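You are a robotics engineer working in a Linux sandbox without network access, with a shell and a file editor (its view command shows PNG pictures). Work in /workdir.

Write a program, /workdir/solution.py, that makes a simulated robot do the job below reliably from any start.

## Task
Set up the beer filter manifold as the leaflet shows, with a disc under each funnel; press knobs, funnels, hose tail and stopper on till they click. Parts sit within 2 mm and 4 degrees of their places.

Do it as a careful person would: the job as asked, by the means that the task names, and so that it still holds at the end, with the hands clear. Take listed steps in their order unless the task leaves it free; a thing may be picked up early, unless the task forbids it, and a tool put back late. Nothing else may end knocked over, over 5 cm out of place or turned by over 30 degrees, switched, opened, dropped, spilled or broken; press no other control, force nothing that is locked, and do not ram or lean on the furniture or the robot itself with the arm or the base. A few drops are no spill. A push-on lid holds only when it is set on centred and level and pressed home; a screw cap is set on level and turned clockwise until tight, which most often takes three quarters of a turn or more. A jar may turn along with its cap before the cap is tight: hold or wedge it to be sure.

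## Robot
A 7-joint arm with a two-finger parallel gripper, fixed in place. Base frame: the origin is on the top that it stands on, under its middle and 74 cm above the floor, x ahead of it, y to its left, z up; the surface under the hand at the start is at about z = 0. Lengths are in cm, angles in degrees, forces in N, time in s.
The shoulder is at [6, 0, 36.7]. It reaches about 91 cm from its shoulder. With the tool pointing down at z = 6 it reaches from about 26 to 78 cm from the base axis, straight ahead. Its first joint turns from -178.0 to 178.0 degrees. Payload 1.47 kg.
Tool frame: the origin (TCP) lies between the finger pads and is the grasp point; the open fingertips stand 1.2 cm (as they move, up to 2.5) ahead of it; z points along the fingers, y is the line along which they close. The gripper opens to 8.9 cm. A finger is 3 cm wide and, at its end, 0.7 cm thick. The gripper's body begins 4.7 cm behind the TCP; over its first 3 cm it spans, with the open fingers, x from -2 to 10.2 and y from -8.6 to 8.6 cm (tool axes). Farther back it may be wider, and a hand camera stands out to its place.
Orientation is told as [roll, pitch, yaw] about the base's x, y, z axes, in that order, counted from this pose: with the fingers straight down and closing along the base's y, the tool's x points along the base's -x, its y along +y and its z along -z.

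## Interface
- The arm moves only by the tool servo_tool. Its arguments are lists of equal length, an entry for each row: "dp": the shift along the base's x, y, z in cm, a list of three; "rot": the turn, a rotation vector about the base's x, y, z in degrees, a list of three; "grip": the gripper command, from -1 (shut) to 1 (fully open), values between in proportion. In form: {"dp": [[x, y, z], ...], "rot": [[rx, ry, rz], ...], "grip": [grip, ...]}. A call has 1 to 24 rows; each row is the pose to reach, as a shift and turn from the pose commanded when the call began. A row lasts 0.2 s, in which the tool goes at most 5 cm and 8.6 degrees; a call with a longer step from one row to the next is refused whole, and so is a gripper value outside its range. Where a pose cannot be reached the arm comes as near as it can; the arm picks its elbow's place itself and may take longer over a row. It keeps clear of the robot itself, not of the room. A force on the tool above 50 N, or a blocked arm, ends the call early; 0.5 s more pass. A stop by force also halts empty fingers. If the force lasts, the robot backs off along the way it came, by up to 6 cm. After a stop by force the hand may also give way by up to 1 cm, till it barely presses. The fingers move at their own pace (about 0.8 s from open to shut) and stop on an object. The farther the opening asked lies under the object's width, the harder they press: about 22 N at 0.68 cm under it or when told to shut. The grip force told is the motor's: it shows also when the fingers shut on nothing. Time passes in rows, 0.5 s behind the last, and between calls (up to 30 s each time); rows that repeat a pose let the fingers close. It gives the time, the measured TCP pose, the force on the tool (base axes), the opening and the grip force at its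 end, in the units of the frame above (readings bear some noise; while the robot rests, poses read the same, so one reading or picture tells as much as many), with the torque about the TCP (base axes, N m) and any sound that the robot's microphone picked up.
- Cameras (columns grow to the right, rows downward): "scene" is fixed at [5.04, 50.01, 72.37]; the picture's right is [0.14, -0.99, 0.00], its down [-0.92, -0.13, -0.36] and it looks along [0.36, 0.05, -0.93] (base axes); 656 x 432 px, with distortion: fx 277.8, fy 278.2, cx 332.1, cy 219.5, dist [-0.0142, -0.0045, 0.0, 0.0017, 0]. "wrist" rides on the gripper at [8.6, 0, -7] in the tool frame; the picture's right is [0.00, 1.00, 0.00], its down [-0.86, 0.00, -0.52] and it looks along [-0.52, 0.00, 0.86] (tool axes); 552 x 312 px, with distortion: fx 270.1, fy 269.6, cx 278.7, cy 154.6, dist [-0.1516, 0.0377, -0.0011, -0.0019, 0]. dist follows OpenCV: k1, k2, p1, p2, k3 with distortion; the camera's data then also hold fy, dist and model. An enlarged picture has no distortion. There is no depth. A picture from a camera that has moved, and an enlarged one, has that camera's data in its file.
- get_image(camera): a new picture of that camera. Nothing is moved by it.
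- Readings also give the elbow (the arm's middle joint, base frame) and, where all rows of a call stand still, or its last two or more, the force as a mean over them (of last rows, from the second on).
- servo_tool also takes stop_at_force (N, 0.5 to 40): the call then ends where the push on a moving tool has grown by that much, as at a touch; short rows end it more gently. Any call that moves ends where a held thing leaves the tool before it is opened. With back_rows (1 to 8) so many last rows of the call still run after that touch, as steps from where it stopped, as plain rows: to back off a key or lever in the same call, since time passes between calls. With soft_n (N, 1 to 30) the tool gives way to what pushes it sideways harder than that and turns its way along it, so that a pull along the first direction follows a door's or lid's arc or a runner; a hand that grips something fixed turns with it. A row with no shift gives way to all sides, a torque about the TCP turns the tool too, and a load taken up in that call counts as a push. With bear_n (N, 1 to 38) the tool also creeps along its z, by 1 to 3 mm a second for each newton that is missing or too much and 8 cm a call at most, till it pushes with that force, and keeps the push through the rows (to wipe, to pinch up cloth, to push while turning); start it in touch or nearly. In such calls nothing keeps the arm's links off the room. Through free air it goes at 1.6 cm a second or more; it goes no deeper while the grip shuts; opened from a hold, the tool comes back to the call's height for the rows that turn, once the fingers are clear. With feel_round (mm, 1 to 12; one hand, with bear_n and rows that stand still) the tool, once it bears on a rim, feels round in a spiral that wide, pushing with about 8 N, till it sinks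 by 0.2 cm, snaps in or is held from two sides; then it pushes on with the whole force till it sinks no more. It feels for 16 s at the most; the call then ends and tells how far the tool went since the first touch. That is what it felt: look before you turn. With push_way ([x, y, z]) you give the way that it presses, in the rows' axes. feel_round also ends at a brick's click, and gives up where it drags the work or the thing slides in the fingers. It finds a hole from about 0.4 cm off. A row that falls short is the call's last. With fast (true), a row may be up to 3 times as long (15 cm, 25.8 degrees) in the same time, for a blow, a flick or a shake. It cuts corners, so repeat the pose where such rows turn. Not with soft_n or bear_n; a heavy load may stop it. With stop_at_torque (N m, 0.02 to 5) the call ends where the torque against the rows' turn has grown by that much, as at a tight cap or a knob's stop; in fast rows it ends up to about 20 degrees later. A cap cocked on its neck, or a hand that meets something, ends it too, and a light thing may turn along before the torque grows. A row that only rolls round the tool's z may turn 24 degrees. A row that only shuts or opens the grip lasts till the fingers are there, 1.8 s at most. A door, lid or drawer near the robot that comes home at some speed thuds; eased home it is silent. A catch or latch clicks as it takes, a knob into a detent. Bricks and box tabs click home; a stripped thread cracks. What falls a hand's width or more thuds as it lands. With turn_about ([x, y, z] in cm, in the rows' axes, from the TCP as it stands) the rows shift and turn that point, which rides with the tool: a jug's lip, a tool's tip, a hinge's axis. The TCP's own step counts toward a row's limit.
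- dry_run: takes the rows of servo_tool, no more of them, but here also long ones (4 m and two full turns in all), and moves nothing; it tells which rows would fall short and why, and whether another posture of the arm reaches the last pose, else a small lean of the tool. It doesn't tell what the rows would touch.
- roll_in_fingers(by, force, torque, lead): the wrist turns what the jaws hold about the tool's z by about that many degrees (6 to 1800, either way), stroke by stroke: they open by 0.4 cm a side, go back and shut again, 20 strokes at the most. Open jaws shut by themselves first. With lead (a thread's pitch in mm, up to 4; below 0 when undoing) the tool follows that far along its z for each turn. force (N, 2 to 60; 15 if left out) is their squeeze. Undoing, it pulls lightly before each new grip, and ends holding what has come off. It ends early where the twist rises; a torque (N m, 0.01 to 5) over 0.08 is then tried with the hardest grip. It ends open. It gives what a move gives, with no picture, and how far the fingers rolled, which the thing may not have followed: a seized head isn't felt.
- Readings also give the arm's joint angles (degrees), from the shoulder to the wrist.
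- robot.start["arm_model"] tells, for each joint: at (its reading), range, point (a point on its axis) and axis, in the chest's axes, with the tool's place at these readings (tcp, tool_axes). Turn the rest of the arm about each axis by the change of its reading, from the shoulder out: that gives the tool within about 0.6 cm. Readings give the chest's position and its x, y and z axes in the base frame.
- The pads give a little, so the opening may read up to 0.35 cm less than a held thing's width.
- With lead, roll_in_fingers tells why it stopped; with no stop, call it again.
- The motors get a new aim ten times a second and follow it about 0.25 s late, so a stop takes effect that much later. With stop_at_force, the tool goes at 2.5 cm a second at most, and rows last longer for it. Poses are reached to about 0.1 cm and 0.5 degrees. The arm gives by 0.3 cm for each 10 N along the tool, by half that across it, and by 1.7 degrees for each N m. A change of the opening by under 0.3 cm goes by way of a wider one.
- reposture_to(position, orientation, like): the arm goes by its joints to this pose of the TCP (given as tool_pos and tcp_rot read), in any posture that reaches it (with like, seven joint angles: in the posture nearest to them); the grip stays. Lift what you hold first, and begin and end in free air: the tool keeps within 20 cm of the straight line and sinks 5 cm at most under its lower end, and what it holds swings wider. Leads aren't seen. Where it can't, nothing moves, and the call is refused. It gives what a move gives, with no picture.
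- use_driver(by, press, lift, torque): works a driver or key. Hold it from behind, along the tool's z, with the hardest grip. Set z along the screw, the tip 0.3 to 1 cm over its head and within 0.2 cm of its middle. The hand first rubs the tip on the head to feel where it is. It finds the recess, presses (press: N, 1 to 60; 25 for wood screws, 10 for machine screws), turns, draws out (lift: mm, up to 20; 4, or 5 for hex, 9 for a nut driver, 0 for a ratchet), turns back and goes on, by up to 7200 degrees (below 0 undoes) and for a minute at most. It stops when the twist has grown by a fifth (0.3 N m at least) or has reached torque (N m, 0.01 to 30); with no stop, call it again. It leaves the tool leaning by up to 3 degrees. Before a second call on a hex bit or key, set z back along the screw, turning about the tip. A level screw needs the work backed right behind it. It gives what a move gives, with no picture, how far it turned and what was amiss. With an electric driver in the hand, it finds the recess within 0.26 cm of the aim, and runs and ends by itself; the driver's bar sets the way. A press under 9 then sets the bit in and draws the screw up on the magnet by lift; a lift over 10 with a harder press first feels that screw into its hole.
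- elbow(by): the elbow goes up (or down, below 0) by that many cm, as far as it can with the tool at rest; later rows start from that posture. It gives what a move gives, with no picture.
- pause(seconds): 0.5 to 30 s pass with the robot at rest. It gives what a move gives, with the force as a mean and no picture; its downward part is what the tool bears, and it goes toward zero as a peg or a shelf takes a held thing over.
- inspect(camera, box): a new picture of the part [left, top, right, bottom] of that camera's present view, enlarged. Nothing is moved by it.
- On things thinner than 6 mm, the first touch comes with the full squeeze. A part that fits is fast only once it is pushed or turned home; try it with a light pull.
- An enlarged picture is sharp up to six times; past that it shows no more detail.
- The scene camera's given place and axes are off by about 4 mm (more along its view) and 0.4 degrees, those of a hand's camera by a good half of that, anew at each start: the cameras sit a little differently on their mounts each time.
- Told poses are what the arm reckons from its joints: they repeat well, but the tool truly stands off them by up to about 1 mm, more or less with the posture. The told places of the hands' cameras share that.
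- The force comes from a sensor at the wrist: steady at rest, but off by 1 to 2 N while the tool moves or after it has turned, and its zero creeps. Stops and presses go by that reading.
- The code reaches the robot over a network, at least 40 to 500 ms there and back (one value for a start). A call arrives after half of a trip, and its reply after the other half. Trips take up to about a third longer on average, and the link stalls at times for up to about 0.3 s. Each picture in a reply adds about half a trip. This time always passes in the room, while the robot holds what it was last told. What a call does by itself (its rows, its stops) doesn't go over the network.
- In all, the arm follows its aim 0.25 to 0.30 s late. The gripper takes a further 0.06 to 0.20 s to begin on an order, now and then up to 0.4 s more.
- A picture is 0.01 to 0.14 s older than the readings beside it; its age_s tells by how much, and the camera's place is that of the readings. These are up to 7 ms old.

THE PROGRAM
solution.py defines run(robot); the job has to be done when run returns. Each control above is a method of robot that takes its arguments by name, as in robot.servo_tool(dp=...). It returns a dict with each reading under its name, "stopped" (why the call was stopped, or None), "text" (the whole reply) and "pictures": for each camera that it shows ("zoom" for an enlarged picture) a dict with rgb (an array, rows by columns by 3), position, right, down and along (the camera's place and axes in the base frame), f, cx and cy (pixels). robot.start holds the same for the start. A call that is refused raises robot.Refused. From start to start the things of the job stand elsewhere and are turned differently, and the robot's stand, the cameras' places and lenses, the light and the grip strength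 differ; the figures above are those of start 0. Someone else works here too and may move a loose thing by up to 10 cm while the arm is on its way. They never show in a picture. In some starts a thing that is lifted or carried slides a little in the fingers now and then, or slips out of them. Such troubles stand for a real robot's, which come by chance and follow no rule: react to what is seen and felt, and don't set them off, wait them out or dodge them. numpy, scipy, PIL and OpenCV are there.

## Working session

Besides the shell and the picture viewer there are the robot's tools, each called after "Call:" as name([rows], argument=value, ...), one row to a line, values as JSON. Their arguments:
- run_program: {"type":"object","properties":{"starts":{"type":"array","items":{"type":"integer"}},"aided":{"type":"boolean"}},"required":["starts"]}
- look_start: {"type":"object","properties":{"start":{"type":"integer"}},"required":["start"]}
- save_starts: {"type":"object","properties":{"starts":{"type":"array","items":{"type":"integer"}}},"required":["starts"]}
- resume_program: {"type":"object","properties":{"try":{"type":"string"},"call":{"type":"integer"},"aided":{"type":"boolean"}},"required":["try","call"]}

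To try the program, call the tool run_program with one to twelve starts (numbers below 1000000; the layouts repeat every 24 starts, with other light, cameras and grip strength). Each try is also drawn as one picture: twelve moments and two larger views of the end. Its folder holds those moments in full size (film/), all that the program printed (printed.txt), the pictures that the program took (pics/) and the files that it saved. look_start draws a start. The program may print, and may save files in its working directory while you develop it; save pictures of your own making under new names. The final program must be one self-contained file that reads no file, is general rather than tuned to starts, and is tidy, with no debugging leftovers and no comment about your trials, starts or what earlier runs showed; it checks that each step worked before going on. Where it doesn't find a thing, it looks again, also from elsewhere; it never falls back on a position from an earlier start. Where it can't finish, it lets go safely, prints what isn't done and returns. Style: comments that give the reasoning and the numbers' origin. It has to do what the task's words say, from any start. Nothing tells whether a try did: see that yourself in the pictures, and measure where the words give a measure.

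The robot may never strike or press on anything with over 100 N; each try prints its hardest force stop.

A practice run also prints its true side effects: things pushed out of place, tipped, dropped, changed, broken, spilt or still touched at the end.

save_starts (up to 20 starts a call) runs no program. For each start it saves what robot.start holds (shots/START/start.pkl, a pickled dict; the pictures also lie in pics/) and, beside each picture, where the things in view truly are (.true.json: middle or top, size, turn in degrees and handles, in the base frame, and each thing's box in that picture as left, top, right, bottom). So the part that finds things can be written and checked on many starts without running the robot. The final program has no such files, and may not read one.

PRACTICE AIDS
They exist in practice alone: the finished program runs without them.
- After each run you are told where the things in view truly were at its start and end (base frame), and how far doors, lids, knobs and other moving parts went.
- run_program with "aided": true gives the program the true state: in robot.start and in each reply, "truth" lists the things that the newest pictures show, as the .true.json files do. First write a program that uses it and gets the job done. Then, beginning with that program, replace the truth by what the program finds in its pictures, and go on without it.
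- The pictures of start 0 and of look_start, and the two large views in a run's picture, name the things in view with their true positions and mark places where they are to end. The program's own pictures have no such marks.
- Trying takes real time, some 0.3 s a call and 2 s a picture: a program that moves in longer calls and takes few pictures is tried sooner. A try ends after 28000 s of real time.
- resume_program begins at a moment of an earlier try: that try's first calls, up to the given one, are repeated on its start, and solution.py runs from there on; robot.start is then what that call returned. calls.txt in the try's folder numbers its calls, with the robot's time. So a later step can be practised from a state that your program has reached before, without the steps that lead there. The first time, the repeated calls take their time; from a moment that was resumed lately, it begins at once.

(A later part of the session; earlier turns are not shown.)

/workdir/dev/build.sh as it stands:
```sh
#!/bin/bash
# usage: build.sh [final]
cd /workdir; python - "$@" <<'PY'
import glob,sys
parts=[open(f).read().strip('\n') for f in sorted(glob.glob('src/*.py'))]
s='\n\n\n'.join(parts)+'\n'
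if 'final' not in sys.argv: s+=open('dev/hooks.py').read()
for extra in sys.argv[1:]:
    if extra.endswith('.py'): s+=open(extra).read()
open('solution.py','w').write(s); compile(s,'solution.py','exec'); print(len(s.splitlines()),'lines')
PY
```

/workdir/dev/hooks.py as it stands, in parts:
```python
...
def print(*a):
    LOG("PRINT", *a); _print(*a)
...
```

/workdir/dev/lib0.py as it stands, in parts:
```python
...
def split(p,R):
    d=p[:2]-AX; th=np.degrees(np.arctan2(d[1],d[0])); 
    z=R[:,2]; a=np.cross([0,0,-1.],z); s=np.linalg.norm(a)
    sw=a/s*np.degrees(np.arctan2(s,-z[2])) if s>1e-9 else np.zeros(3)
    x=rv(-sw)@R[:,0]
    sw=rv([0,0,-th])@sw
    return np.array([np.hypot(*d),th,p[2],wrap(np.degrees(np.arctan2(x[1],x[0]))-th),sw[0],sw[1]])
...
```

```bash
cd /workdir && cat runs/062_start107/log.txt | cut -c1-220
```

```text
[ 113 1059s #593] refine 0.04 [25.05, 5.16, 2.92] [np.True_, np.False_, np.True_]
[ 113 1059s #593]   BEARS OUT False filter head [25.29, 5.13, 2.65] 0.44
[ 113 1059s #593] can True
[ 131 1086s #608]   realigned 0.72 d [-0.68, 0.06] 4.47
[ 131 1086s #608] SHOVE True [4.98, -0.44, -0.0] moved [2.67, -0.18, 0.0] 4.47
[ 131 1086s #608] can True
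[ 149 1114s #624]   realigned 0.71 d [0.32, -0.01] -3.64
[ 149 1114s #624] SHOVE True [-4.98, 0.44, 0.0] moved [-4.35, 0.32, 0.0] -3.64
[ 149 1114s #624] can True
[ 167 1142s #640]   realigned 0.71 d [-0.09, 0.21] -0.42
[ 167 1142s #640] SHOVE True [-0.44, -4.98, -0.0] moved [-0.66, -4.32, -0.0] -0.42
[ 167 1142s #640] can True
[ 185 1170s #656]   realigned 0.73 d [-0.09, -0.27] 0.06
[ 185 1170s #656] SHOVE True [0.44, 4.98, 0.0] moved [-0.05, 4.29, 0.0] 0.06
[ 187 1176s #658] END
```

View /workdir/runs/062_start107/film.png

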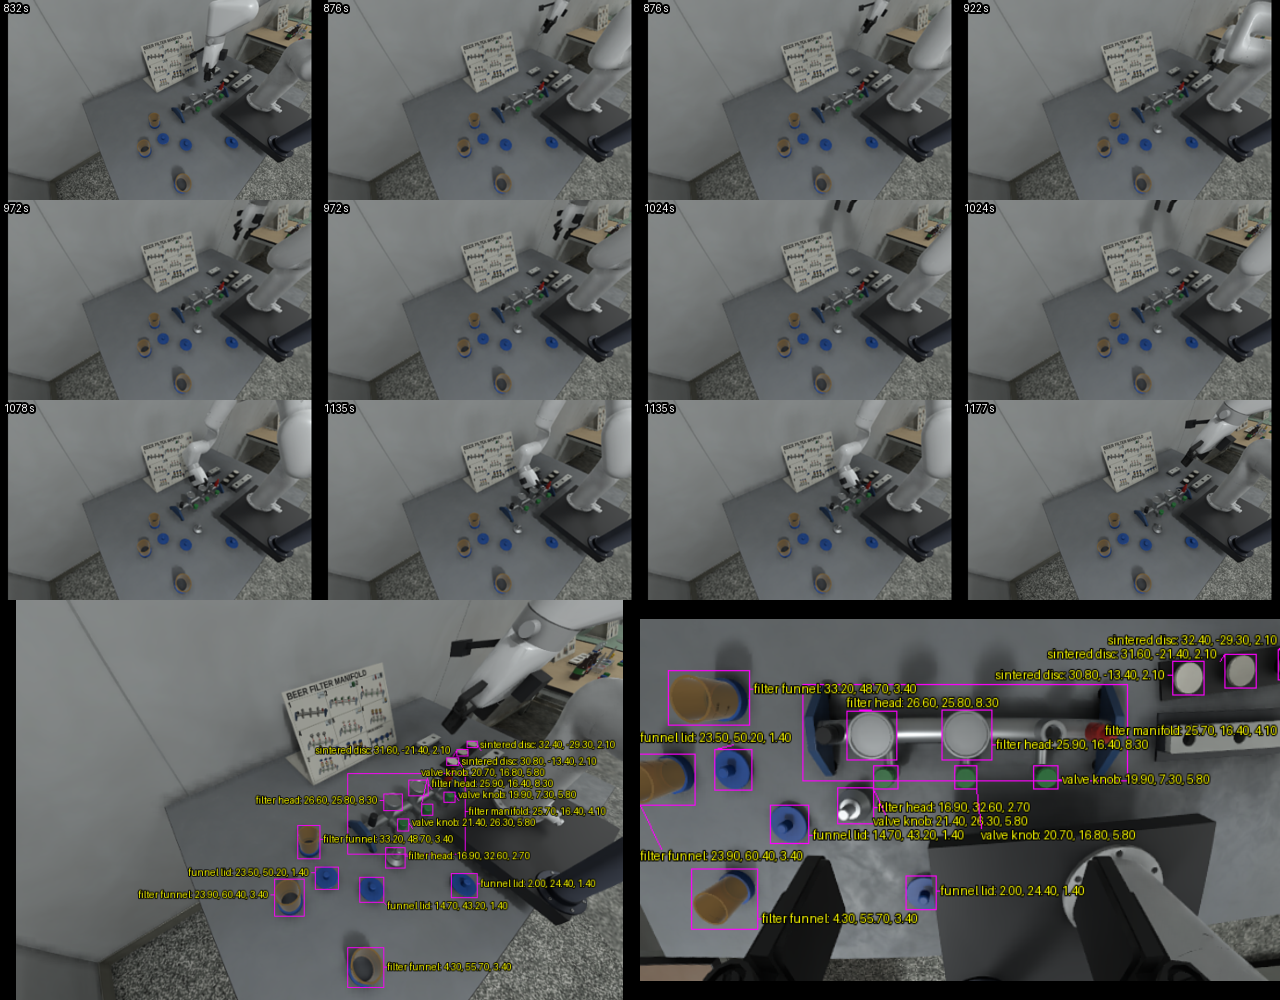

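```bash
cd /workdir && dev/build.sh
```

```text
2175 lines
```

Call:
run_program(starts=[108,109,110,111,112,113])

```text
start 108: the program ran to its end; ended at 1157 s after 771 calls; force stops 0; side effects: none; picture: runs/063_start108/film.png
truly, at the start (base frame, cm): filter manifold middle [30.0, 11.9, 4.1], turned -91.0 degrees; filter head middle [42.3, 8.3, 2.7], turned -85.0 degrees; sintered disc middle [33.4, -12.7, 2.1], turned -89.0 degrees; funnel lid middle [9.0, 29.5, 1.4], turned 100.0 degrees; filter head middle [5.8, -30.0, 2.7], turned 8.0 degrees; sintered disc middle [33.6, -20.7, 2.1], turned -89.0 degrees; funnel lid middle [42.2, 26.9, 1.4], turned -56.0 degrees; filter head middle [52.9, -23.2, 2.7], turned 48.0 degrees; sintered disc middle [33.8, -28.7, 2.1], turned -89.0 degrees; funnel lid middle [27.1, 48.8, 1.4], turned -110.0 degrees; filter funnel middle [55.2, 43.7, 3.4], turned 174.0 degrees; valve knob middle [48.7, 48.0, 1.0], turned 159.0 degrees; filter funnel middle [8.0, 51.6, 3.4], turned 121.0 degrees; valve knob middle [41.2, 59.2, 1.0], turned 178.0 degrees; filter funnel middle [17.8, 53.5, 3.4], turned 70.0 degrees; valve knob middle [33.5, 38.8, 1.0], turned -15.0 degrees
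truly, at the end (base frame, cm): filter manifold middle [29.9, 11.9, 4.1], turned -91.0 degrees; funnel lid middle [30.2, 11.9, 17.6], turned 54.0 degrees; funnel lid middle [30.3, 21.5, 17.6], turned 62.0 degrees; funnel lid middle [29.9, 2.4, 17.6], turned -172.0 degrees; filter funnel middle [30.3, 21.5, 13.5], turned -158.0 degrees; valve knob middle [24.9, 12.1, 5.8], turned 11.0 degrees; filter funnel middle [29.9, 2.4, 13.5], turned 43.0 degrees; valve knob middle [24.7, 2.6, 5.8], turned -166.0 degrees; filter funnel middle [30.1, 11.9, 13.5], turned -37.0 degrees; valve knob middle [25.1, 21.5, 5.8], turned 40.0 degrees; hose tail middle [29.7, -3.6, 7.5], turned 160.0 degrees; end stopper middle [30.5, 27.4, 6.6], turned 111.0 degrees; fitting holder middle [42.3, -10.7, 1.3], turned -96.0 degrees; filter head holder middle [23.0, -21.0, 1.8], turned -90.0 degrees; disc rest middle [33.6, -20.7, 0.9], turned -89.0 degrees; manifold leaflet middle [61.9, 13.0, 13.3], turned -90.0 degrees
Looking again, as the stopper lies otherwise than it seemed.
Looking again, as the filter head is not where it was.

start 109: the program ran to its end; ended at 1033 s after 721 calls; force stops 0; side effects: none; picture: runs/063_start109/film.png
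truly, at the start (base frame, cm): filter manifold middle [31.5, 17.0, 4.1], turned -90.0 degrees; filter head middle [47.1, -22.3, 2.7], turned -28.0 degrees; sintered disc middle [33.7, -8.0, 2.1], turned -90.0 degrees; funnel lid middle [12.2, 63.9, 1.4], turned 64.0 degrees; filter head middle [50.6, -33.6, 2.7], turned -30.0 degrees; sintered disc middle [33.7, -16.0, 2.1], turned -90.0 degrees; funnel lid middle [42.9, 45.1, 1.4], turned 98.0 degrees; filter head middle [30.1, -35.6, 2.7], turned 86.0 degrees; sintered disc middle [33.7, -24.0, 2.1], turned -90.0 degrees; funnel lid middle [52.3, 47.6, 1.4], turned 156.0 degrees; filter funnel middle [10.1, 40.0, 3.4], turned -101.0 degrees; valve knob middle [55.2, 55.5, 1.0], turned -114.0 degrees; filter funnel middle [14.8, 50.9, 3.4], turned 167.0 degrees; valve knob middle [8.8, 30.9, 1.0], turned 152.0 degrees; filter funnel middle [32.1, 56.2, 3.4], turned -84.0 degrees; valve knob middle [43.1, 34.2, 1.0], turned -37.0 degrees
truly, at the end (base frame, cm): filter manifold middle [31.4, 17.0, 4.1], turned -90.0 degrees; funnel lid middle [31.6, 7.4, 17.6], turned 4.0 degrees; funnel lid middle [31.6, 26.5, 17.6], turned 102.0 degrees; funnel lid middle [31.6, 17.1, 17.6], turned 180.0 degrees; filter funnel middle [31.6, 26.5, 13.5], turned -136.0 degrees; valve knob middle [26.4, 7.5, 5.8], turned 10.0 degrees; filter funnel middle [31.6, 17.0, 13.5], turned 50.0 degrees; valve knob middle [26.4, 17.0, 5.8], turned 113.0 degrees; filter funnel middle [31.6, 7.4, 13.5], turned -133.0 degrees; valve knob middle [26.4, 26.5, 5.8], turned 14.0 degrees; hose tail middle [31.5, 1.5, 7.5], turned 23.0 degrees; end stopper middle [31.6, 32.5, 6.6], turned -46.0 degrees; manifold leaflet middle [59.8, 20.0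, 13.3], turned -90.0 degrees; fitting holder middle [46.5, -10.7, 1.3], turned -88.0 degrees; filter head holder middle [23.0, -16.0, 1.8], turned -90.0 degrees; disc rest middle [33.7, -16.0, 0.9], turned -90.0 degrees

start 110: the program ran to its end; ended at 1166 s after 747 calls; force stops 0; side effects: none; picture: runs/063_start110/film.png
truly, at the start (base frame, cm): filter manifold middle [32.0, 16.8, 4.1], turned -91.0 degrees; sintered disc middle [35.9, -10.5, 2.1], turned -93.0 degrees; funnel lid middle [26.0, 55.3, 1.4], turned 106.0 degrees; filter head middle [56.3, -25.8, 2.7], turned 158.0 degrees; sintered disc middle [35.4, -18.5, 2.1], turned -93.0 degrees; funnel lid middle [45.0, 17.4, 1.4], turned -25.0 degrees; filter head middle [20.5, -14.0, 1.9], turned 136.0 degrees; sintered disc middle [35.0, -26.5, 2.1], turned -93.0 degrees; funnel lid middle [31.5, 66.2, 1.4], turned -96.0 degrees; filter funnel middle [46.6, 61.6, 3.4], turned -70.0 degrees; valve knob middle [10.5, 24.7, 1.0], turned 107.0 degrees; filter funnel middle [20.3, 69.0, 3.4], turned -29.0 degrees; valve knob middle [4.3, 36.5, 1.0], turned 68.0 degrees; filter funnel middle [24.5, 43.8, 3.4], turned -161.0 degrees; valve knob middle [53.2, 44.6, 1.0], turned -166.0 degrees; hose tail middle [22.4, -2.0, 2.5], turned 50.0 degrees
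truly, at the end (base frame, cm): filter manifold middle [32.0, 16.8, 4.1], turned -91.0 degrees; funnel lid middle [32.2, 16.9, 17.6], turned 74.0 degrees; funnel lid middle [32.5, 26.4, 17.6], turned -9.0 degrees; funnel lid middle [32.0, 7.4, 17.6], turned -147.0 degrees; filter funnel middle [32.2, 16.9, 13.5], turned 166.0 degrees; valve knob middle [27.2, 26.4, 5.8], turned -170.0 degrees; filter funnel middle [32.0, 7.4, 13.5], turned -99.0 degrees; valve knob middle [27.0, 16.9, 5.8], turned 86.0 degrees; filter funnel middle [32.4, 26.3, 13.5], turned 175.0 degrees; valve knob middle [26.8, 7.4, 5.8], turned 100.0 degrees; hose tail middle [31.8, 1.3, 7.5], turned -28.0 degrees; end stopper middle [32.5, 32.3, 6.6], turned -124.0 degrees; manifold leaflet middle [61.1, 18.5, 13.3], turned -90.0 degrees; filter head holder middle [15.5, -13.6, 1.8], turned -89.0 degrees
Looking again, as the valve knob is not home.
Looking again, as the stopper lies otherwise than it seemed.

start 111: the program ran to its end; ended at 1091 s after 709 calls; force stops 0; side effects: none; picture: runs/063_start111/film.png
truly, at the start (base frame, cm): filter manifold middle [30.2, 11.4, 4.1], turned -92.0 degrees; filter head middle [23.0, -13.0, 3.7], turned -90.0 degrees; sintered disc middle [32.1, -14.2, 2.1], turned -91.0 degrees; funnel lid middle [10.0, 31.0, 1.4], turned -146.0 degrees; filter head middle [9.5, -26.9, 2.7], turned -41.0 degrees; sintered disc middle [32.0, -22.2, 2.1], turned -91.0 degrees; funnel lid middle [28.4, 52.2, 1.4], turned 21.0 degrees; filter head middle [23.4, -40.6, 2.7], turned -133.0 degrees; sintered disc middle [31.9, -30.2, 2.1], turned -91.0 degrees; funnel lid middle [40.3, 49.7, 1.4], turned -2.0 degrees; filter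 funnel middle [27.5, 41.3, 3.4], turned 64.0 degrees; valve knob middle [48.2, 43.4, 1.0], turned -170.0 degrees; filter funnel middle [0.7, 54.0, 3.4], turned -144.0 degrees; valve knob middle [41.3, 16.2, 1.0], turned -142.0 degrees; filter funnel middle [43.6, 60.5, 3.4], turned -147.0 degrees; valve knob middle [39.7, 37.1, 1.0], turned 177.0 degrees
truly, at the end (base frame, cm): filter manifold middle [30.2, 11.4, 4.1], turned -92.0 degrees; funnel lid middle [30.7, 20.9, 17.6], turned 76.0 degrees; funnel lid middle [30.0, 2.0, 17.6], turned -36.0 degrees; funnel lid middle [30.3, 11.5, 17.6], turned -24.0 degrees; filter funnel middle [30.7, 20.9, 13.5], turned 39.0 degrees; valve knob middle [24.8, 2.1, 5.8], turned 178.0 degrees; filter funnel middle [30.0, 2.0, 13.5], turned 125.0 degrees; valve knob middle [25.5, 21.1, 5.8], turned -84.0 degrees; filter funnel middle [30.3, 11.4, 13.5], turned -177.0 degrees; valve knob middle [25.1, 11.6, 5.8], turned 153.0 degrees; hose tail middle [29.7, -4.1, 7.5], turned -65.0 degrees; end stopper middle [31.0, 26.9, 6.6], turned 89.0 degrees; manifold leaflet middle [60.9, 1.1, 13.3], turned -91.0 degrees; filter head holder middle [23.0, -21.0, 1.8], turned -90.0 degrees; fitting holder middle [44.0, -17.0, 1.3], turned -90.0 degrees; disc rest middle [32.0, -22.2, 0.9], turned -91.0 degrees
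Looking again, as the valve knob is not where it was.

start 112: the program ran to its end; ended at 1382 s after 757 calls; force stops 0; side effects: none; picture: runs/063_start112/film.png
truly, at the start (base frame, cm): filter manifold middle [31.1, 1.8, 4.1], turned -91.0 degrees; filter head middle [45.4, -10.3, 2.7], turned -2.0 degrees; sintered disc middle [32.5, -23.4, 2.1], turned -79.0 degrees; funnel lid middle [43.2, 7.3, 1.4], turned 99.0 degrees; filter head middle [15.8, -46.8, 2.7], turned -73.0 degrees; sintered disc middle [34.1, -31.3, 2.1], turned -79.0 degrees; funnel lid middle [44.5, 22.9, 1.4], turned 117.0 degrees; filter head middle [51.0, -39.8, 2.7], turned -85.0 degrees; sintered disc middle [35.6, -39.1, 2.1], turned -79.0 degrees; funnel lid middle [25.1, 52.8, 1.4], turned 89.0 degrees; filter funnel middle [45.9, 32.3, 3.4], turned 29.0 degrees; valve knob middle [21.3, 19.8, 1.0], turned -52.0 degrees; filter funnel middle [7.2, 31.6, 3.4], turned 176.0 degrees; valve knob middle [32.0, 34.5, 1.0], turned 78.0 degrees; filter funnel middle [27.5, 43.1, 3.4], turned 138.0 degrees; valve knob middle [36.9, 43.6, 1.0], turned -142.0 degrees
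truly, at the end (base frame, cm): filter manifold middle [31.1, 1.8, 4.1], turned -91.0 degrees; funnel lid middle [31.4, 11.3, 17.6], turned 91.0 degrees; funnel lid middle [31.2, 1.8, 17.6], turned 119.0 degrees; funnel lid middle [31.2, -7.7, 17.6], turned 7.0 degrees; filter funnel middle [31.4, 11.3, 13.5], turned 31.0 degrees; valve knob middle [26.2, 11.4, 5.8], turned -35.0 degrees; filter funnel middle [31.2, 1.7, 13.5], turned 42.0 degrees; valve knob middle [26.0, 1.9, 5.8], turned 127.0 degrees; filter funnel middle [31.1, -7.7, 13.5], turned 57.0 degrees; valve knob middle [25.9, -7.6, 5.8], turned -163.0 degrees; hose tail middle [31.0, -13.7, 7.5], turned 168.0 degrees; end stopper middle [31.5, 17.3, 6.6], turned 1.0 degrees; filter head holder middle [23.0, -31.0, 1.8], turned -90.0 degrees; manifold leaflet middle [61.3, 6.3, 13.3], turned -90.0 degrees; disc rest middle [34.1, -31.3, 0.9], turned -79.0 degrees
Looking again, as the valve knob is not home.
Looking again, as the stopper lies otherwise than it seemed.

start 113: the program ran to its end; ended at 1060 s after 729 calls; force stops 0; side effects: none; picture: runs/063_start113/film.png
truly, at the start (base frame, cm): filter manifold middle [31.8, 8.1, 4.1], turned -93.0 degrees; filter head middle [50.9, -36.5, 2.7], turned -125.0 degrees; sintered disc middle [32.8, -18.9, 2.1], turned -95.0 degrees; funnel lid middle [34.0, 32.8, 1.4], turned -1.0 degrees; filter head middle [35.7, -44.5, 2.7], turned 127.0 degrees; sintered disc middle [32.0, -26.9, 2.1], turned -95.0 degrees; funnel lid middle [14.2, 29.2, 1.4], turned -108.0 degrees; filter head middle [5.7, -40.5, 2.7], turned -170.0 degrees; sintered disc middle [31.3, -34.8, 2.1], turned -95.0 degrees; funnel lid middle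 [1.3, 40.3, 1.4], turned -136.0 degrees; filter funnel middle [16.4, 57.6, 3.4], turned 74.0 degrees; valve knob middle [42.0, 28.2, 1.0], turned 81.0 degrees; filter funnel middle [41.0, 43.1, 3.4], turned 10.0 degrees; valve knob middle [29.3, 53.4, 1.0], turned -66.0 degrees; filter funnel middle [56.2, 41.9, 3.4], turned 142.0 degrees; valve knob middle [24.2, 35.6, 1.0], turned -90.0 degrees
truly, at the end (base frame, cm): filter manifold middle [31.8, 8.1, 4.1], turned -93.0 degrees; funnel lid middle [32.4, 17.6, 17.6], turned -158.0 degrees; funnel lid middle [32.0, 8.1, 17.6], turned 125.0 degrees; funnel lid middle [31.4, -1.4, 17.6], turned 116.0 degrees; filter funnel middle [31.3, -1.4, 13.5], turned -3.0 degrees; valve knob middle [27.3, 17.8, 5.8], turned 46.0 degrees; filter funnel middle [32.5, 17.6, 13.5], turned -7.0 degrees; valve knob middle [26.2, -1.1, 5.8], turned -74.0 degrees; filter funnel middle [31.9, 8.1, 13.5], turned -2.0 degrees; valve knob middle [26.7, 8.3, 5.8], turned -86.0 degrees; hose tail middle [31.0, -7.4, 7.5], turned -124.0 degrees; end stopper middle [32.8, 23.5, 6.6], turned 135.0 degrees; manifold leaflet middle [60.2, 11.3, 13.3], turned -91.0 degrees; filter head holder middle [23.0, -26.0, 1.8], turned -90.0 degrees
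Looking again, as the valve knob is not home.
```

```bash
cd /workdir && python dev/brief.py runs/063_start* | cut -c1-210 | head -90; grep -h "manifold \[" runs/063_start*/log.txt | cut -c1-220
```

```text
===== runs/063_start108
   #72 found 17; weak:  
#137 PLAN valve knob [40.93, 59.17, 0.0] t0 -> right valve a-6 w2.4 tip [1.05, 0.39] gaps 6.88 0.77
   #170 FEEL [0.09, 0.1, 0.94] 
#203 PLAN stopper [46.17, -17.54, 1.0] t0 -> black port a0 w2.1 tip [0.0, 1.55] gaps 0.88 0.37
   #213 look 0.78 d [-0.1, -0.17, -1.0] tilt 0.0 low 0.0 along% -0.7 
   #214 PRINT Looking again, as the stopper lies otherwise than it seemed. 
#214 PLAN stopper [46.07, -17.71, 0.0] t0 -> black port a0 w2.1 tip [0.0, 1.55] gaps 0.95 0.36
   #246 FEEL [-0.07, -0.04, 1.15] 
#281 PLAN filter head [52.92, -23.16, 0.0] t0 -> middle socket a0 w4.8 tip [0.0, 3.48] gaps 6.81 2.69
   #290 look none 
   #291 PRINT Looking again, as the filter head is not where it was. 
   #300 look_round [52.92, -23.16, 2.65] gone [] new [('filter head', [58.4, -19.7, 2.7], 180, np.float64(0.77))] 
#300 PLAN filter head [58.43, -19.69, 5.32] t179 -> [51.28, -31.05, 0.89] a135 w1.6 tip [-0.32, 1.78] gaps 8.18 9.33
#322 PLAN filter head [51.27, -31.06, 0.88] t69 -> middle socket a-40 w4.8 tip [-0.74, 3.74] gaps 6.0 3.23
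#389 PLAN disc [33.48, -12.71, 1.8] t0 -> left socket a0 w4.0 tip [0.0, -0.9] gaps 0.3 3.97
   #444 check disc True 0.92 dz 0.02 off 0.07 tilt 2.27 views 1 
#552 PLAN funnel [54.98, 43.71, 0.0] t0 -> left socket a0 w5.6 tip [0.0, 4.3] gaps 4.04 4.81
   #556 below disc False 0.94 dz -0.01 off 0.08 tilt 5.73 views 1 
#714 PLAN lid [26.89, 48.75, 0.0] t0 -> right socket a0 w1.6 tip [0.0, 1.15] gaps 13.26 4.0
   #723 look 0.91 d [0.32, -0.0, 0.0] tilt 0.0 low 0.0 along% 0.08 
   #771 END (924s)
===== runs/063_start109
   #74 found 17; weak: tail[42.8, -11.2, 1.1]:0.64t90 
#105 PLAN valve knob [8.76, 30.85, 0.0] t0 -> middle valve a0 w2.4 tip [0.0, 0.25] gaps 2.29 0.82
   #135 FEEL [0.0, 0.04, 0.82] 
#172 PLAN hose tail [42.76, -11.17, 1.07] t90 -> red port a-40 w2.1 tip [0.68, 1.2] gaps 0.87 0.12
#666 PLAN lid [12.1, 63.83, 0.0] t0 -> right socket a0 w1.6 tip [0.0, 1.15] gaps 42.05 4.99
   #721 END (805s)
===== runs/063_start110
   #74 found 17; weak: head[18.0, -13.8, 1.3]:0.69t74 
#74 PLAN valve knob [10.42, 24.82, 0.0] t0 -> left valve a-13 w2.4 tip [0.52, 0.52] gaps 0.99 1.1
   #101 FEEL [0.2, -0.06, 0.88] 
#138 PLAN valve knob [53.32, 44.72, 0.0] t0 -> right valve a-6 w2.4 tip [-0.06, 0.4] gaps 2.03 0.82
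   #174 PRINT Looking again, as the valve knob is not home. 
   #187 PRESSED ['snap'] 
#195 PLAN hose tail [22.42, -1.96, 0.0] t0 -> red port a-13 w2.1 tip [-0.71, 1.7] gaps 1.46 0.84
   #210 carry False len 12.58 of 10.18 s 0.0 calls 0 dj 58.53 
#223 PLAN stopper [46.52, -10.92, 1.0] t0 -> black port a0 w2.1 tip [0.0, 1.55] gaps 0.38 0.35
   #233 look 0.79 d [0.03, -0.07, -1.0] tilt 0.0 low 0.0 along% -0.73 
   #234 PRINT Looking again, as the stopper lies otherwise than it seemed. 
#234 PLAN stopper [46.55, -11.0, 0.0] t0 -> black port a-6 w2.1 tip [1.02, 1.44] gaps 0.9 1.25
   #266 FEEL [0.17, 0.04, 1.14] 
#270 PLAN filter head [17.96, -13.78, 1.28] t74 -> left socket a-40 w4.8 tip [-0.74, 3.74] gaps 2.17 2.75
#365 PLAN disc [35.93, -10.43, 1.8] t0 -> left socket a0 w4.0 tip [0.0, -0.9] gaps 0.3 4.04
   #426 check disc True 0.93 dz -0.09 off 0.12 tilt 0.82 views 1 
#690 PLAN lid [31.4, 66.23, 0.0] t0 -> right socket a0 w1.6 tip [0.0, 1.15] gaps 32.76 4.27
   #747 END (879s)
===== runs/063_start111
   #74 found 17; weak:  
#74 PLAN valve knob [41.19, 16.1, 0.0] t0 -> left valve a0 w2.4 tip [0.0, 0.25] gaps 4.18 0.83
   #85 look none 
   #86 PRINT Looking again, as the valve knob is not where it was. 
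   #96 look_round [41.26, 16.14, 1.0] gone [] new [('valve knob', [44.1, 25.8, 1.0], 0, np.float64(0.81))] 
#180 PLAN hose tail [44.73, 5.41, 0.0] t0 -> red port a0 w2.1 tip [0.0, 1.55] gaps 2.18 0.35
   #207 FEEL [-0.08, 0.09, 1.14] 
#652 PLAN lid [28.4, 52.01, 0.0] t0 -> right socket a0 w1.6 tip [0.0, 1.15] gaps 12.81 4.13
   #709 END (828s)
===== runs/063_start112
   #73 found 17; weak:  
#73 PLAN valve knob [21.37, 19.73, 0.0] t0 -> left valve a0 w2.4 tip [0.0, 0.25] gaps 1.55 0.81
   #98 ['heard: pop'] 
   #100 PRINT Looking again, as the valve knob is not home. 
   #113 PRESSED ['snap', 'pop', 'snap'] 
#210 PLAN stopper [40.42, -29.96, -0.86] t0 -> black port a0 w2.1 tip [0.0, 1.55] gaps 2.82 0.35
   #220 look 0.76 d [0.18, 0.17, 0.88] tilt 179.32 low 0.0 along% -0.95 
   #221 PRINT Looking again, as the stopper lies otherwise than it seemed. 
#221 PLAN stopper [40.58, -29.79, 3.21] t179 -> [0.48, -38.18, 1.03] a155 w2.1 tip [-0.59, 2.41] gaps 2.35 46.6
#243 PLAN stopper [0.44, -38.21, 1.03] t90 -> black port a-40 w2.1 tip [0.33, 1.71] gaps 4.15 0.47
   #272 load 0.78 d [-0.03, 0.02, -0.07] turn [0.05, -6.07, -0.04] 
#703 PLAN lid [25.24, 52.69, 0.0] t0 -> right socket a0 w1.6 tip [0.0, 1.15] gaps 37.58 3.99
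   #757 END (908s)
===== runs/063_start113
   #73 found 17; weak:  
#101 PLAN valve knob [24.16, 35.6, 0.0] t0 -> middle valve a-6 w2.4 tip [-0.06, 0.4] gaps 4.04 0.82
   #133 PRINT Looking again, as the valve knob is not home. 
   #146 PRESSED ['snap'] 
#274 PLAN filter head [35.58, -44.48, 0.0] t0 -> middle socket a0 w4.8 tip [0.0, 3.48] gaps 4.44 2.49
   #283 look 0.68 d [0.27, 0.06, -0.53] tilt 0.0 low -0.53 along% 0.0 
   #286 look 0.58 d [-0.26, -0.05, 0.53] tilt 0.0 low 0.0 along% 2.41 
#338 PLAN disc [32.74, -18.89, 1.8] t0 -> left socket a0 w4.0 tip [0.0, -0.9] gaps 0.3 4.12
   #398 check disc True 0.94 dz -0.09 off 0.13 tilt 0.99 views 1 
#546 PLAN funnel [56.17, 41.76, 0.0] t0 -> middle socket a0 w5.6 tip [0.0, 4.3] gaps 4.22 4.42
   #550 below disc True 0.98 dz -0.09 off 0.05 tilt 1.15 views 1 
#643 PLAN lid [14.17, 29.18, 0.0] t0 -> middle socket a0 w1.6 tip [0.0, 1.15] gaps 3.02 4.89
   #668 load 0.82 d [0.01, 0.0, 0.42] turn [-0.18, -0.28, -0.0] 
#674 PLAN lid [1.28, 40.27, 0.0] t0 -> right socket a0 w1.6 tip [0.0, 1.15] gaps 11.75 4.39
   #729 END (799s)
[  99   96s #72]   manifold [30.13, 11.86, 0.0] -91.53 rig [0.02, 0.13, 0.03] [-0.11, 0.17, 0.09] zeros [0.0, 0.01, -0.08, 0.04, 0.01, -0.01, -0.0] match 0.73
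[  97  101s #74]   manifold [31.59, 16.96, -0.0] -90.18 rig [0.29, -0.16, -0.15] [-0.31, 0.08, 0.02] zeros [-0.0, -0.03, 0.01, 0.05, -0.01, -0.12, 0.01] match 0.71
[ 149  116s #74]   manifold [32.25, 16.84, 0.0] -91.35 rig [0.34, 0.16, 0.19] [-0.08, 0.1, 0.03] zeros [0.0, 0.05, -0.01, -0.07, -0.02, -0.05, 0.0] match 0.7
[ 104  104s #74]   manifold [30.41, 11.37, 0.0] -92.26 rig [0.43, -0.07, -0.01] [-0.07, 0.31, 0.0] zeros [-0.0, 0.05, -0.02, -0.0, 0.05, -0.03, -0.02] match 0.71
[  96  127s #73]   manifold [31.32, 1.82, 0.0] -90.89 rig [-0.1, -0.22, 0.14] [0.08, -0.05, -0.19] zeros [-0.0, -0.01, 0.03, -0.02, -0.03, -0.01, -0.04] match 0.75
[ 101  100s #73]   manifold [31.96, 8.09, 0.0] -93.46 rig [0.05, -0.17, 0.11] [0.02, 0.08, 0.08] zeros [-0.01, 0.02, 0.07, 0.02, 0.04, 0.03, 0.01] match 0.73
```

```bash
cd /workdir && awk -F'#' '{split($2,a,"]"); if (a[1]>=405 && a[1]<=446 || a[1]>=552 && a[1]<=590) print}' runs/063_start108/log.txt | cut -c1-170; ls runs/063_start108/m44[0-9]* runs/063_start108/m55[0-9]* runs/063_start108/m56[0-2]*; python - <<'E'
import cv2,glob,numpy as np
fs=[f for f in sorted(glob.glob('/workdir/runs/063_start108/m*disc*')) if 440<=int(f.split('/')[-1][1:4])<=446 or 552<=int(f.split('/')[-1][1:4])<=565]
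print(fs)
cv2.imwrite('/tmp/a.png',np.hstack([cv2.imread(f) for f in fs[:3]]))
E
```

```text
[ 567  624s #409]   took err [0.02, 0.0, 0.01] gap 3.93 F [-0.3, 0.1, -0.2]
[ 573  633s #412]   carry True len 39.84 of 34.31 s 9.1 calls 3 dj 30.7
[ 573  633s #413]   unmoved True 0.59 if moved [0.38, 0.07, 0.04]
[ 574  633s #414]   load 0.61 d [-0.0, 0.02, -0.03] turn [-0.19, 1.85, 0.0]
[ 577  637s #417]   insert True [-0.01, 0.0, -1.32] F [0.13, 0.01, -0.4] []
[ 594  672s #443]   SQUARED
[ 594  672s #444]   check disc True 0.92 dz 0.02 off 0.07 tilt 2.27 views 1
[ 595  672s #444] PLAN disc [33.63, -20.67, 1.8] t0 -> middle socket a0 w4.0 tip [0.0, -0.9] gaps 0.3 4.65
[ 695  828s #552]   check disc True 0.94 dz 0.0 off 0.11 tilt 0.44 views 1
[ 696  828s #552] PLAN funnel [54.98, 43.71, 0.0] t0 -> left socket a0 w5.6 tip [0.0, 4.3] gaps 4.04 4.81
[ 699  832s #556]   seat True 0.82 d [-0.0, 0.08]
[ 700  832s #556]   free funnel False 0.0 dz 0.0 off 0.04 tilt 0.61 views 1
[ 700  832s #556]   below disc False 0.94 dz -0.01 off 0.08 tilt 5.73 views 1
[ 706  844s #562]   seat True 0.78 d [-0.07, 0.01]
[ 707  844s #562]   free funnel False 0.0 dz -0.32 off 0.07 tilt 0.81 views 1
[ 707  844s #562]   below disc True 0.98 dz -0.03 off 0.02 tilt 0.44 views 1
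[ 711  854s #567]   look 0.97 d [0.3, -0.16, 0.0] tilt 0.0 low 0.0 along% -0.14
[ 714  859s #570]   look 0.91 d [-0.03, -0.0, 0.0] tilt 0.0 low 0.0 along% -0.27
[ 718  867s #574]   took err [0.01, 0.03, -0.01] gap 5.51 F [0.5, -0.4, -1.2]
[ 725  876s #577]   carry True len 49.77 of 33.33 s 9.6 calls 3 dj 4.8
[ 726  876s #578]   unmoved True 0.64 if moved [0.52, 0.17, 0.0]
[ 726  876s #579]   load 0.87 d [0.02, 0.01, 0.01] turn [-0.22, -0.1, -0.0]
[ 732  884s #585]   insert True [-0.05, -0.05, -0.03] F [-0.07, -0.22, -0.5] ['snap']
[ 734  888s #588]   check funnel True 0.94 dz 0.06 off 0.06 tilt 0.06 views 1
[ 735  888s #588] PLAN funnel [17.7, 53.42, 0.0] t0 -> middle socket a0 w5.6 tip [0.0, 4.3] gaps 3.96 4.16
runs/063_start108/m444_checkdisc.jpg
runs/063_start108/m448_belowhead.jpg
runs/063_start108/m448_seat.jpg
runs/063_start108/m552_checkdisc.jpg
runs/063_start108/m556_belowdisc.jpg
runs/063_start108/m556_seat.jpg
runs/063_start108/m562_belowdisc.jpg
runs/063_start108/m562_seat.jpg
['/workdir/runs/063_start108/m444_checkdisc.jpg', '/workdir/runs/063_start108/m552_checkdisc.jpg', '/workdir/runs/063_start108/m556_belowdisc.jpg', '/workdir/runs/063_start108/m562_belowdisc.jpg']
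```

View /tmp/a.png

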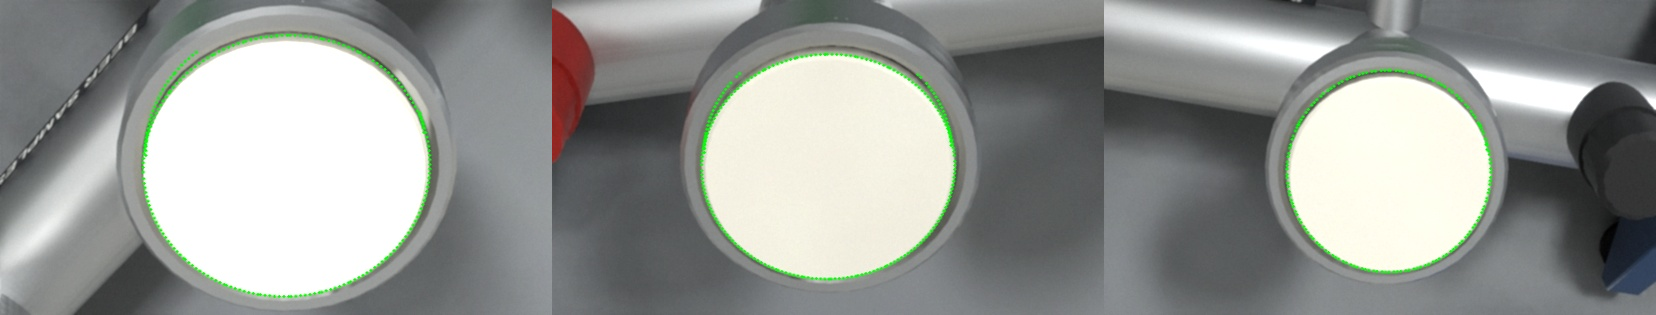

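```bash
cd /workdir && for s in "110 160 196" "112 88 122" "113 120 156"; do set -- $s; echo == $1; awk -F'#' -v a0=$2 -v a1=$3 '{split($2,a,"]"); if (a[1]>=a0 && a[1]<=a1) print}' runs/063_start$1/log.txt | cut -c1-190; done; grep -h "insert" runs/063_start*/log.txt | grep -c FEEL; grep -h -c FEEL runs/063_start*/log.txt runs/054_start*/log.txt runs/055_start*/log.txt | tr '\n' ' '
```

```text
== 110
[ 260  258s #162]   carry True len 86.8 of 45.63 s 15.0 calls 4 dj 17.43
[ 260  258s #163]   unmoved True 0.8 if moved [0.21, -0.0, 0.05]
[ 261  258s #164]   load 0.82 d [-0.01, 0.0, -0.0] turn [-0.08, -0.18, 0.01]
[ 268  268s #171]   insert True [0.02, -0.01, -0.03] F [0.04, 0.1, 0.3] []
[ 270  271s #174]   check valve knob True 0.86 dz 0.04 off 0.02 tilt 0.3 views 1
[ 270  271s #174] PRINT Looking again, as the valve knob is not home.
[ 275  277s #181]   check valve knob True 0.85 dz 0.02 off 0.01 tilt 0.12 views 2
[ 284  296s #187]   PRESSED ['snap']
[ 293  306s #195]   check valve knob True 0.81 dz -0.0 off 0.05 tilt 0.11 views 2
[ 305  306s #195] PLAN hose tail [22.42, -1.96, 0.0] t0 -> red port a-13 w2.1 tip [-0.71, 1.7] gaps 1.46 0.84
== 112
[ 117  156s #89]   took err [0.02, 0.01, 0.01] gap 2.35 F [0.5, 0.2, -0.3]
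[ 122  160s #91]   carry True len 11.17 of 9.76 s 4.2 calls 2 dj 12.7
[ 122  160s #92]   unmoved True 0.71 if moved [0.22, 0.0, 0.05]
[ 123  160s #93]   load 0.87 d [0.06, 0.02, -0.05] turn [-0.05, 0.1, -0.0]
[ 129  169s #97]   insert True [-0.05, 0.01, -0.03] F [0.08, -2.64, 6.69] ['snap']
[ 131  170s #98]     ['heard: pop']
[ 133  172s #100]   check valve knob True 0.88 dz 0.1 off 0.1 tilt 0.2 views 1
[ 133  172s #100] PRINT Looking again, as the valve knob is not home.
[ 139  181s #107]   check valve knob True 0.87 dz 0.21 off 0.11 tilt 0.08 views 2
[ 155  202s #113]   PRESSED ['snap', 'pop', 'snap']
[ 162  209s #120]   check valve knob True 0.85 dz 0.04 off 0.05 tilt 0.06 views 2
[ 167  209s #120] PLAN valve knob [32.0, 34.39, 0.0] t0 -> middle valve a-6 w2.4 tip [-0.06, 0.4] gaps 4.31 0.86
== 113
[ 163  168s #121]   carry True len 28.01 of 27.41 s 6.4 calls 2 dj 13.73
[ 164  168s #122]   unmoved True 0.69 if moved [0.27, 0.01, 0.06]
[ 164  168s #123]   load 0.87 d [0.01, -0.0, -0.02] turn [-0.13, -0.45, 0.01]
[ 174  178s #130]   insert True [0.06, -0.01, -0.05] F [-0.12, 0.5, -0.7] []
[ 177  181s #133]   check valve knob True 0.91 dz 0.0 off 0.02 tilt 0.07 views 1
[ 177  181s #133] PRINT Looking again, as the valve knob is not home.
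[ 182  187s #140]   check valve knob True 0.88 dz 0.02 off 0.05 tilt 0.04 views 2
[ 199  206s #146]   PRESSED ['snap']
[ 207  215s #154]   check valve knob True 0.89 dz 0.05 off 0.04 tilt 0.11 views 2
[ 211  215s #154] PLAN valve knob [29.33, 53.33, 0.0] t0 -> right valve a-6 w2.4 tip [-0.06, 0.4] gaps 5.31 0.83
0
2 1 2 1 0 0 1 0 1 0 1 1 6 1 10 0 1 1 
```

```bash
cd /workdir && grep -B1 -A3 "heard:" runs/0[456]*_start*/log.txt | grep -E "heard" | sed 's/.*\(heard.*\)/\1/' | sort | uniq -c | sort -rn | head; grep -B1 -A4 "pop" runs/05[2-5]*_start*/log.txt | cut -c6-170 | head -60
```

```text
      3 heard: thud']
      2 heard: pop']
055_start106/log.txt-[ 175  178s #104]   insert True [-0.03, 0.01, -0.01] F [1.23, -0.95, 3.91] ['snap']
055_start106/log.txt:[ 176  180s #105]     ['heard: pop']
055_start106/log.txt-[ 179  182s #107]   check valve knob True 0.9 dz -0.0 off 0.06 tilt 0.24 views 1
055_start106/log.txt-[ 179  182s #107] PRINT Looking again, as the valve knob is not home.
055_start106/log.txt-[ 187  191s #114]   check valve knob True 0.89 dz 0.03 off 0.06 tilt 0.19 views 2
055_start106/log.txt:[ 198  212s #120]   PRESSED ['snap', 'pop', 'snap']
055_start106/log.txt-[ 205  219s #127]   check valve knob True 0.82 dz 0.08 off 0.05 tilt 0.11 views 2
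055_start106/log.txt-[ 209  219s #127] PLAN valve knob [24.0, 41.19, 0.0] t0 -> middle valve a-6 w2.4 tip [-0.06, 0.4] gaps 3.94 0.8
055_start106/log.txt-[ 215  229s #131]   seat True 0.76 d [0.01, -0.02]
055_start106/log.txt-[ 220  238s #136]   look 0.86 d [-0.03, 0.03, 0.0] tilt 0.0 low 0.0 along% 0.05
```

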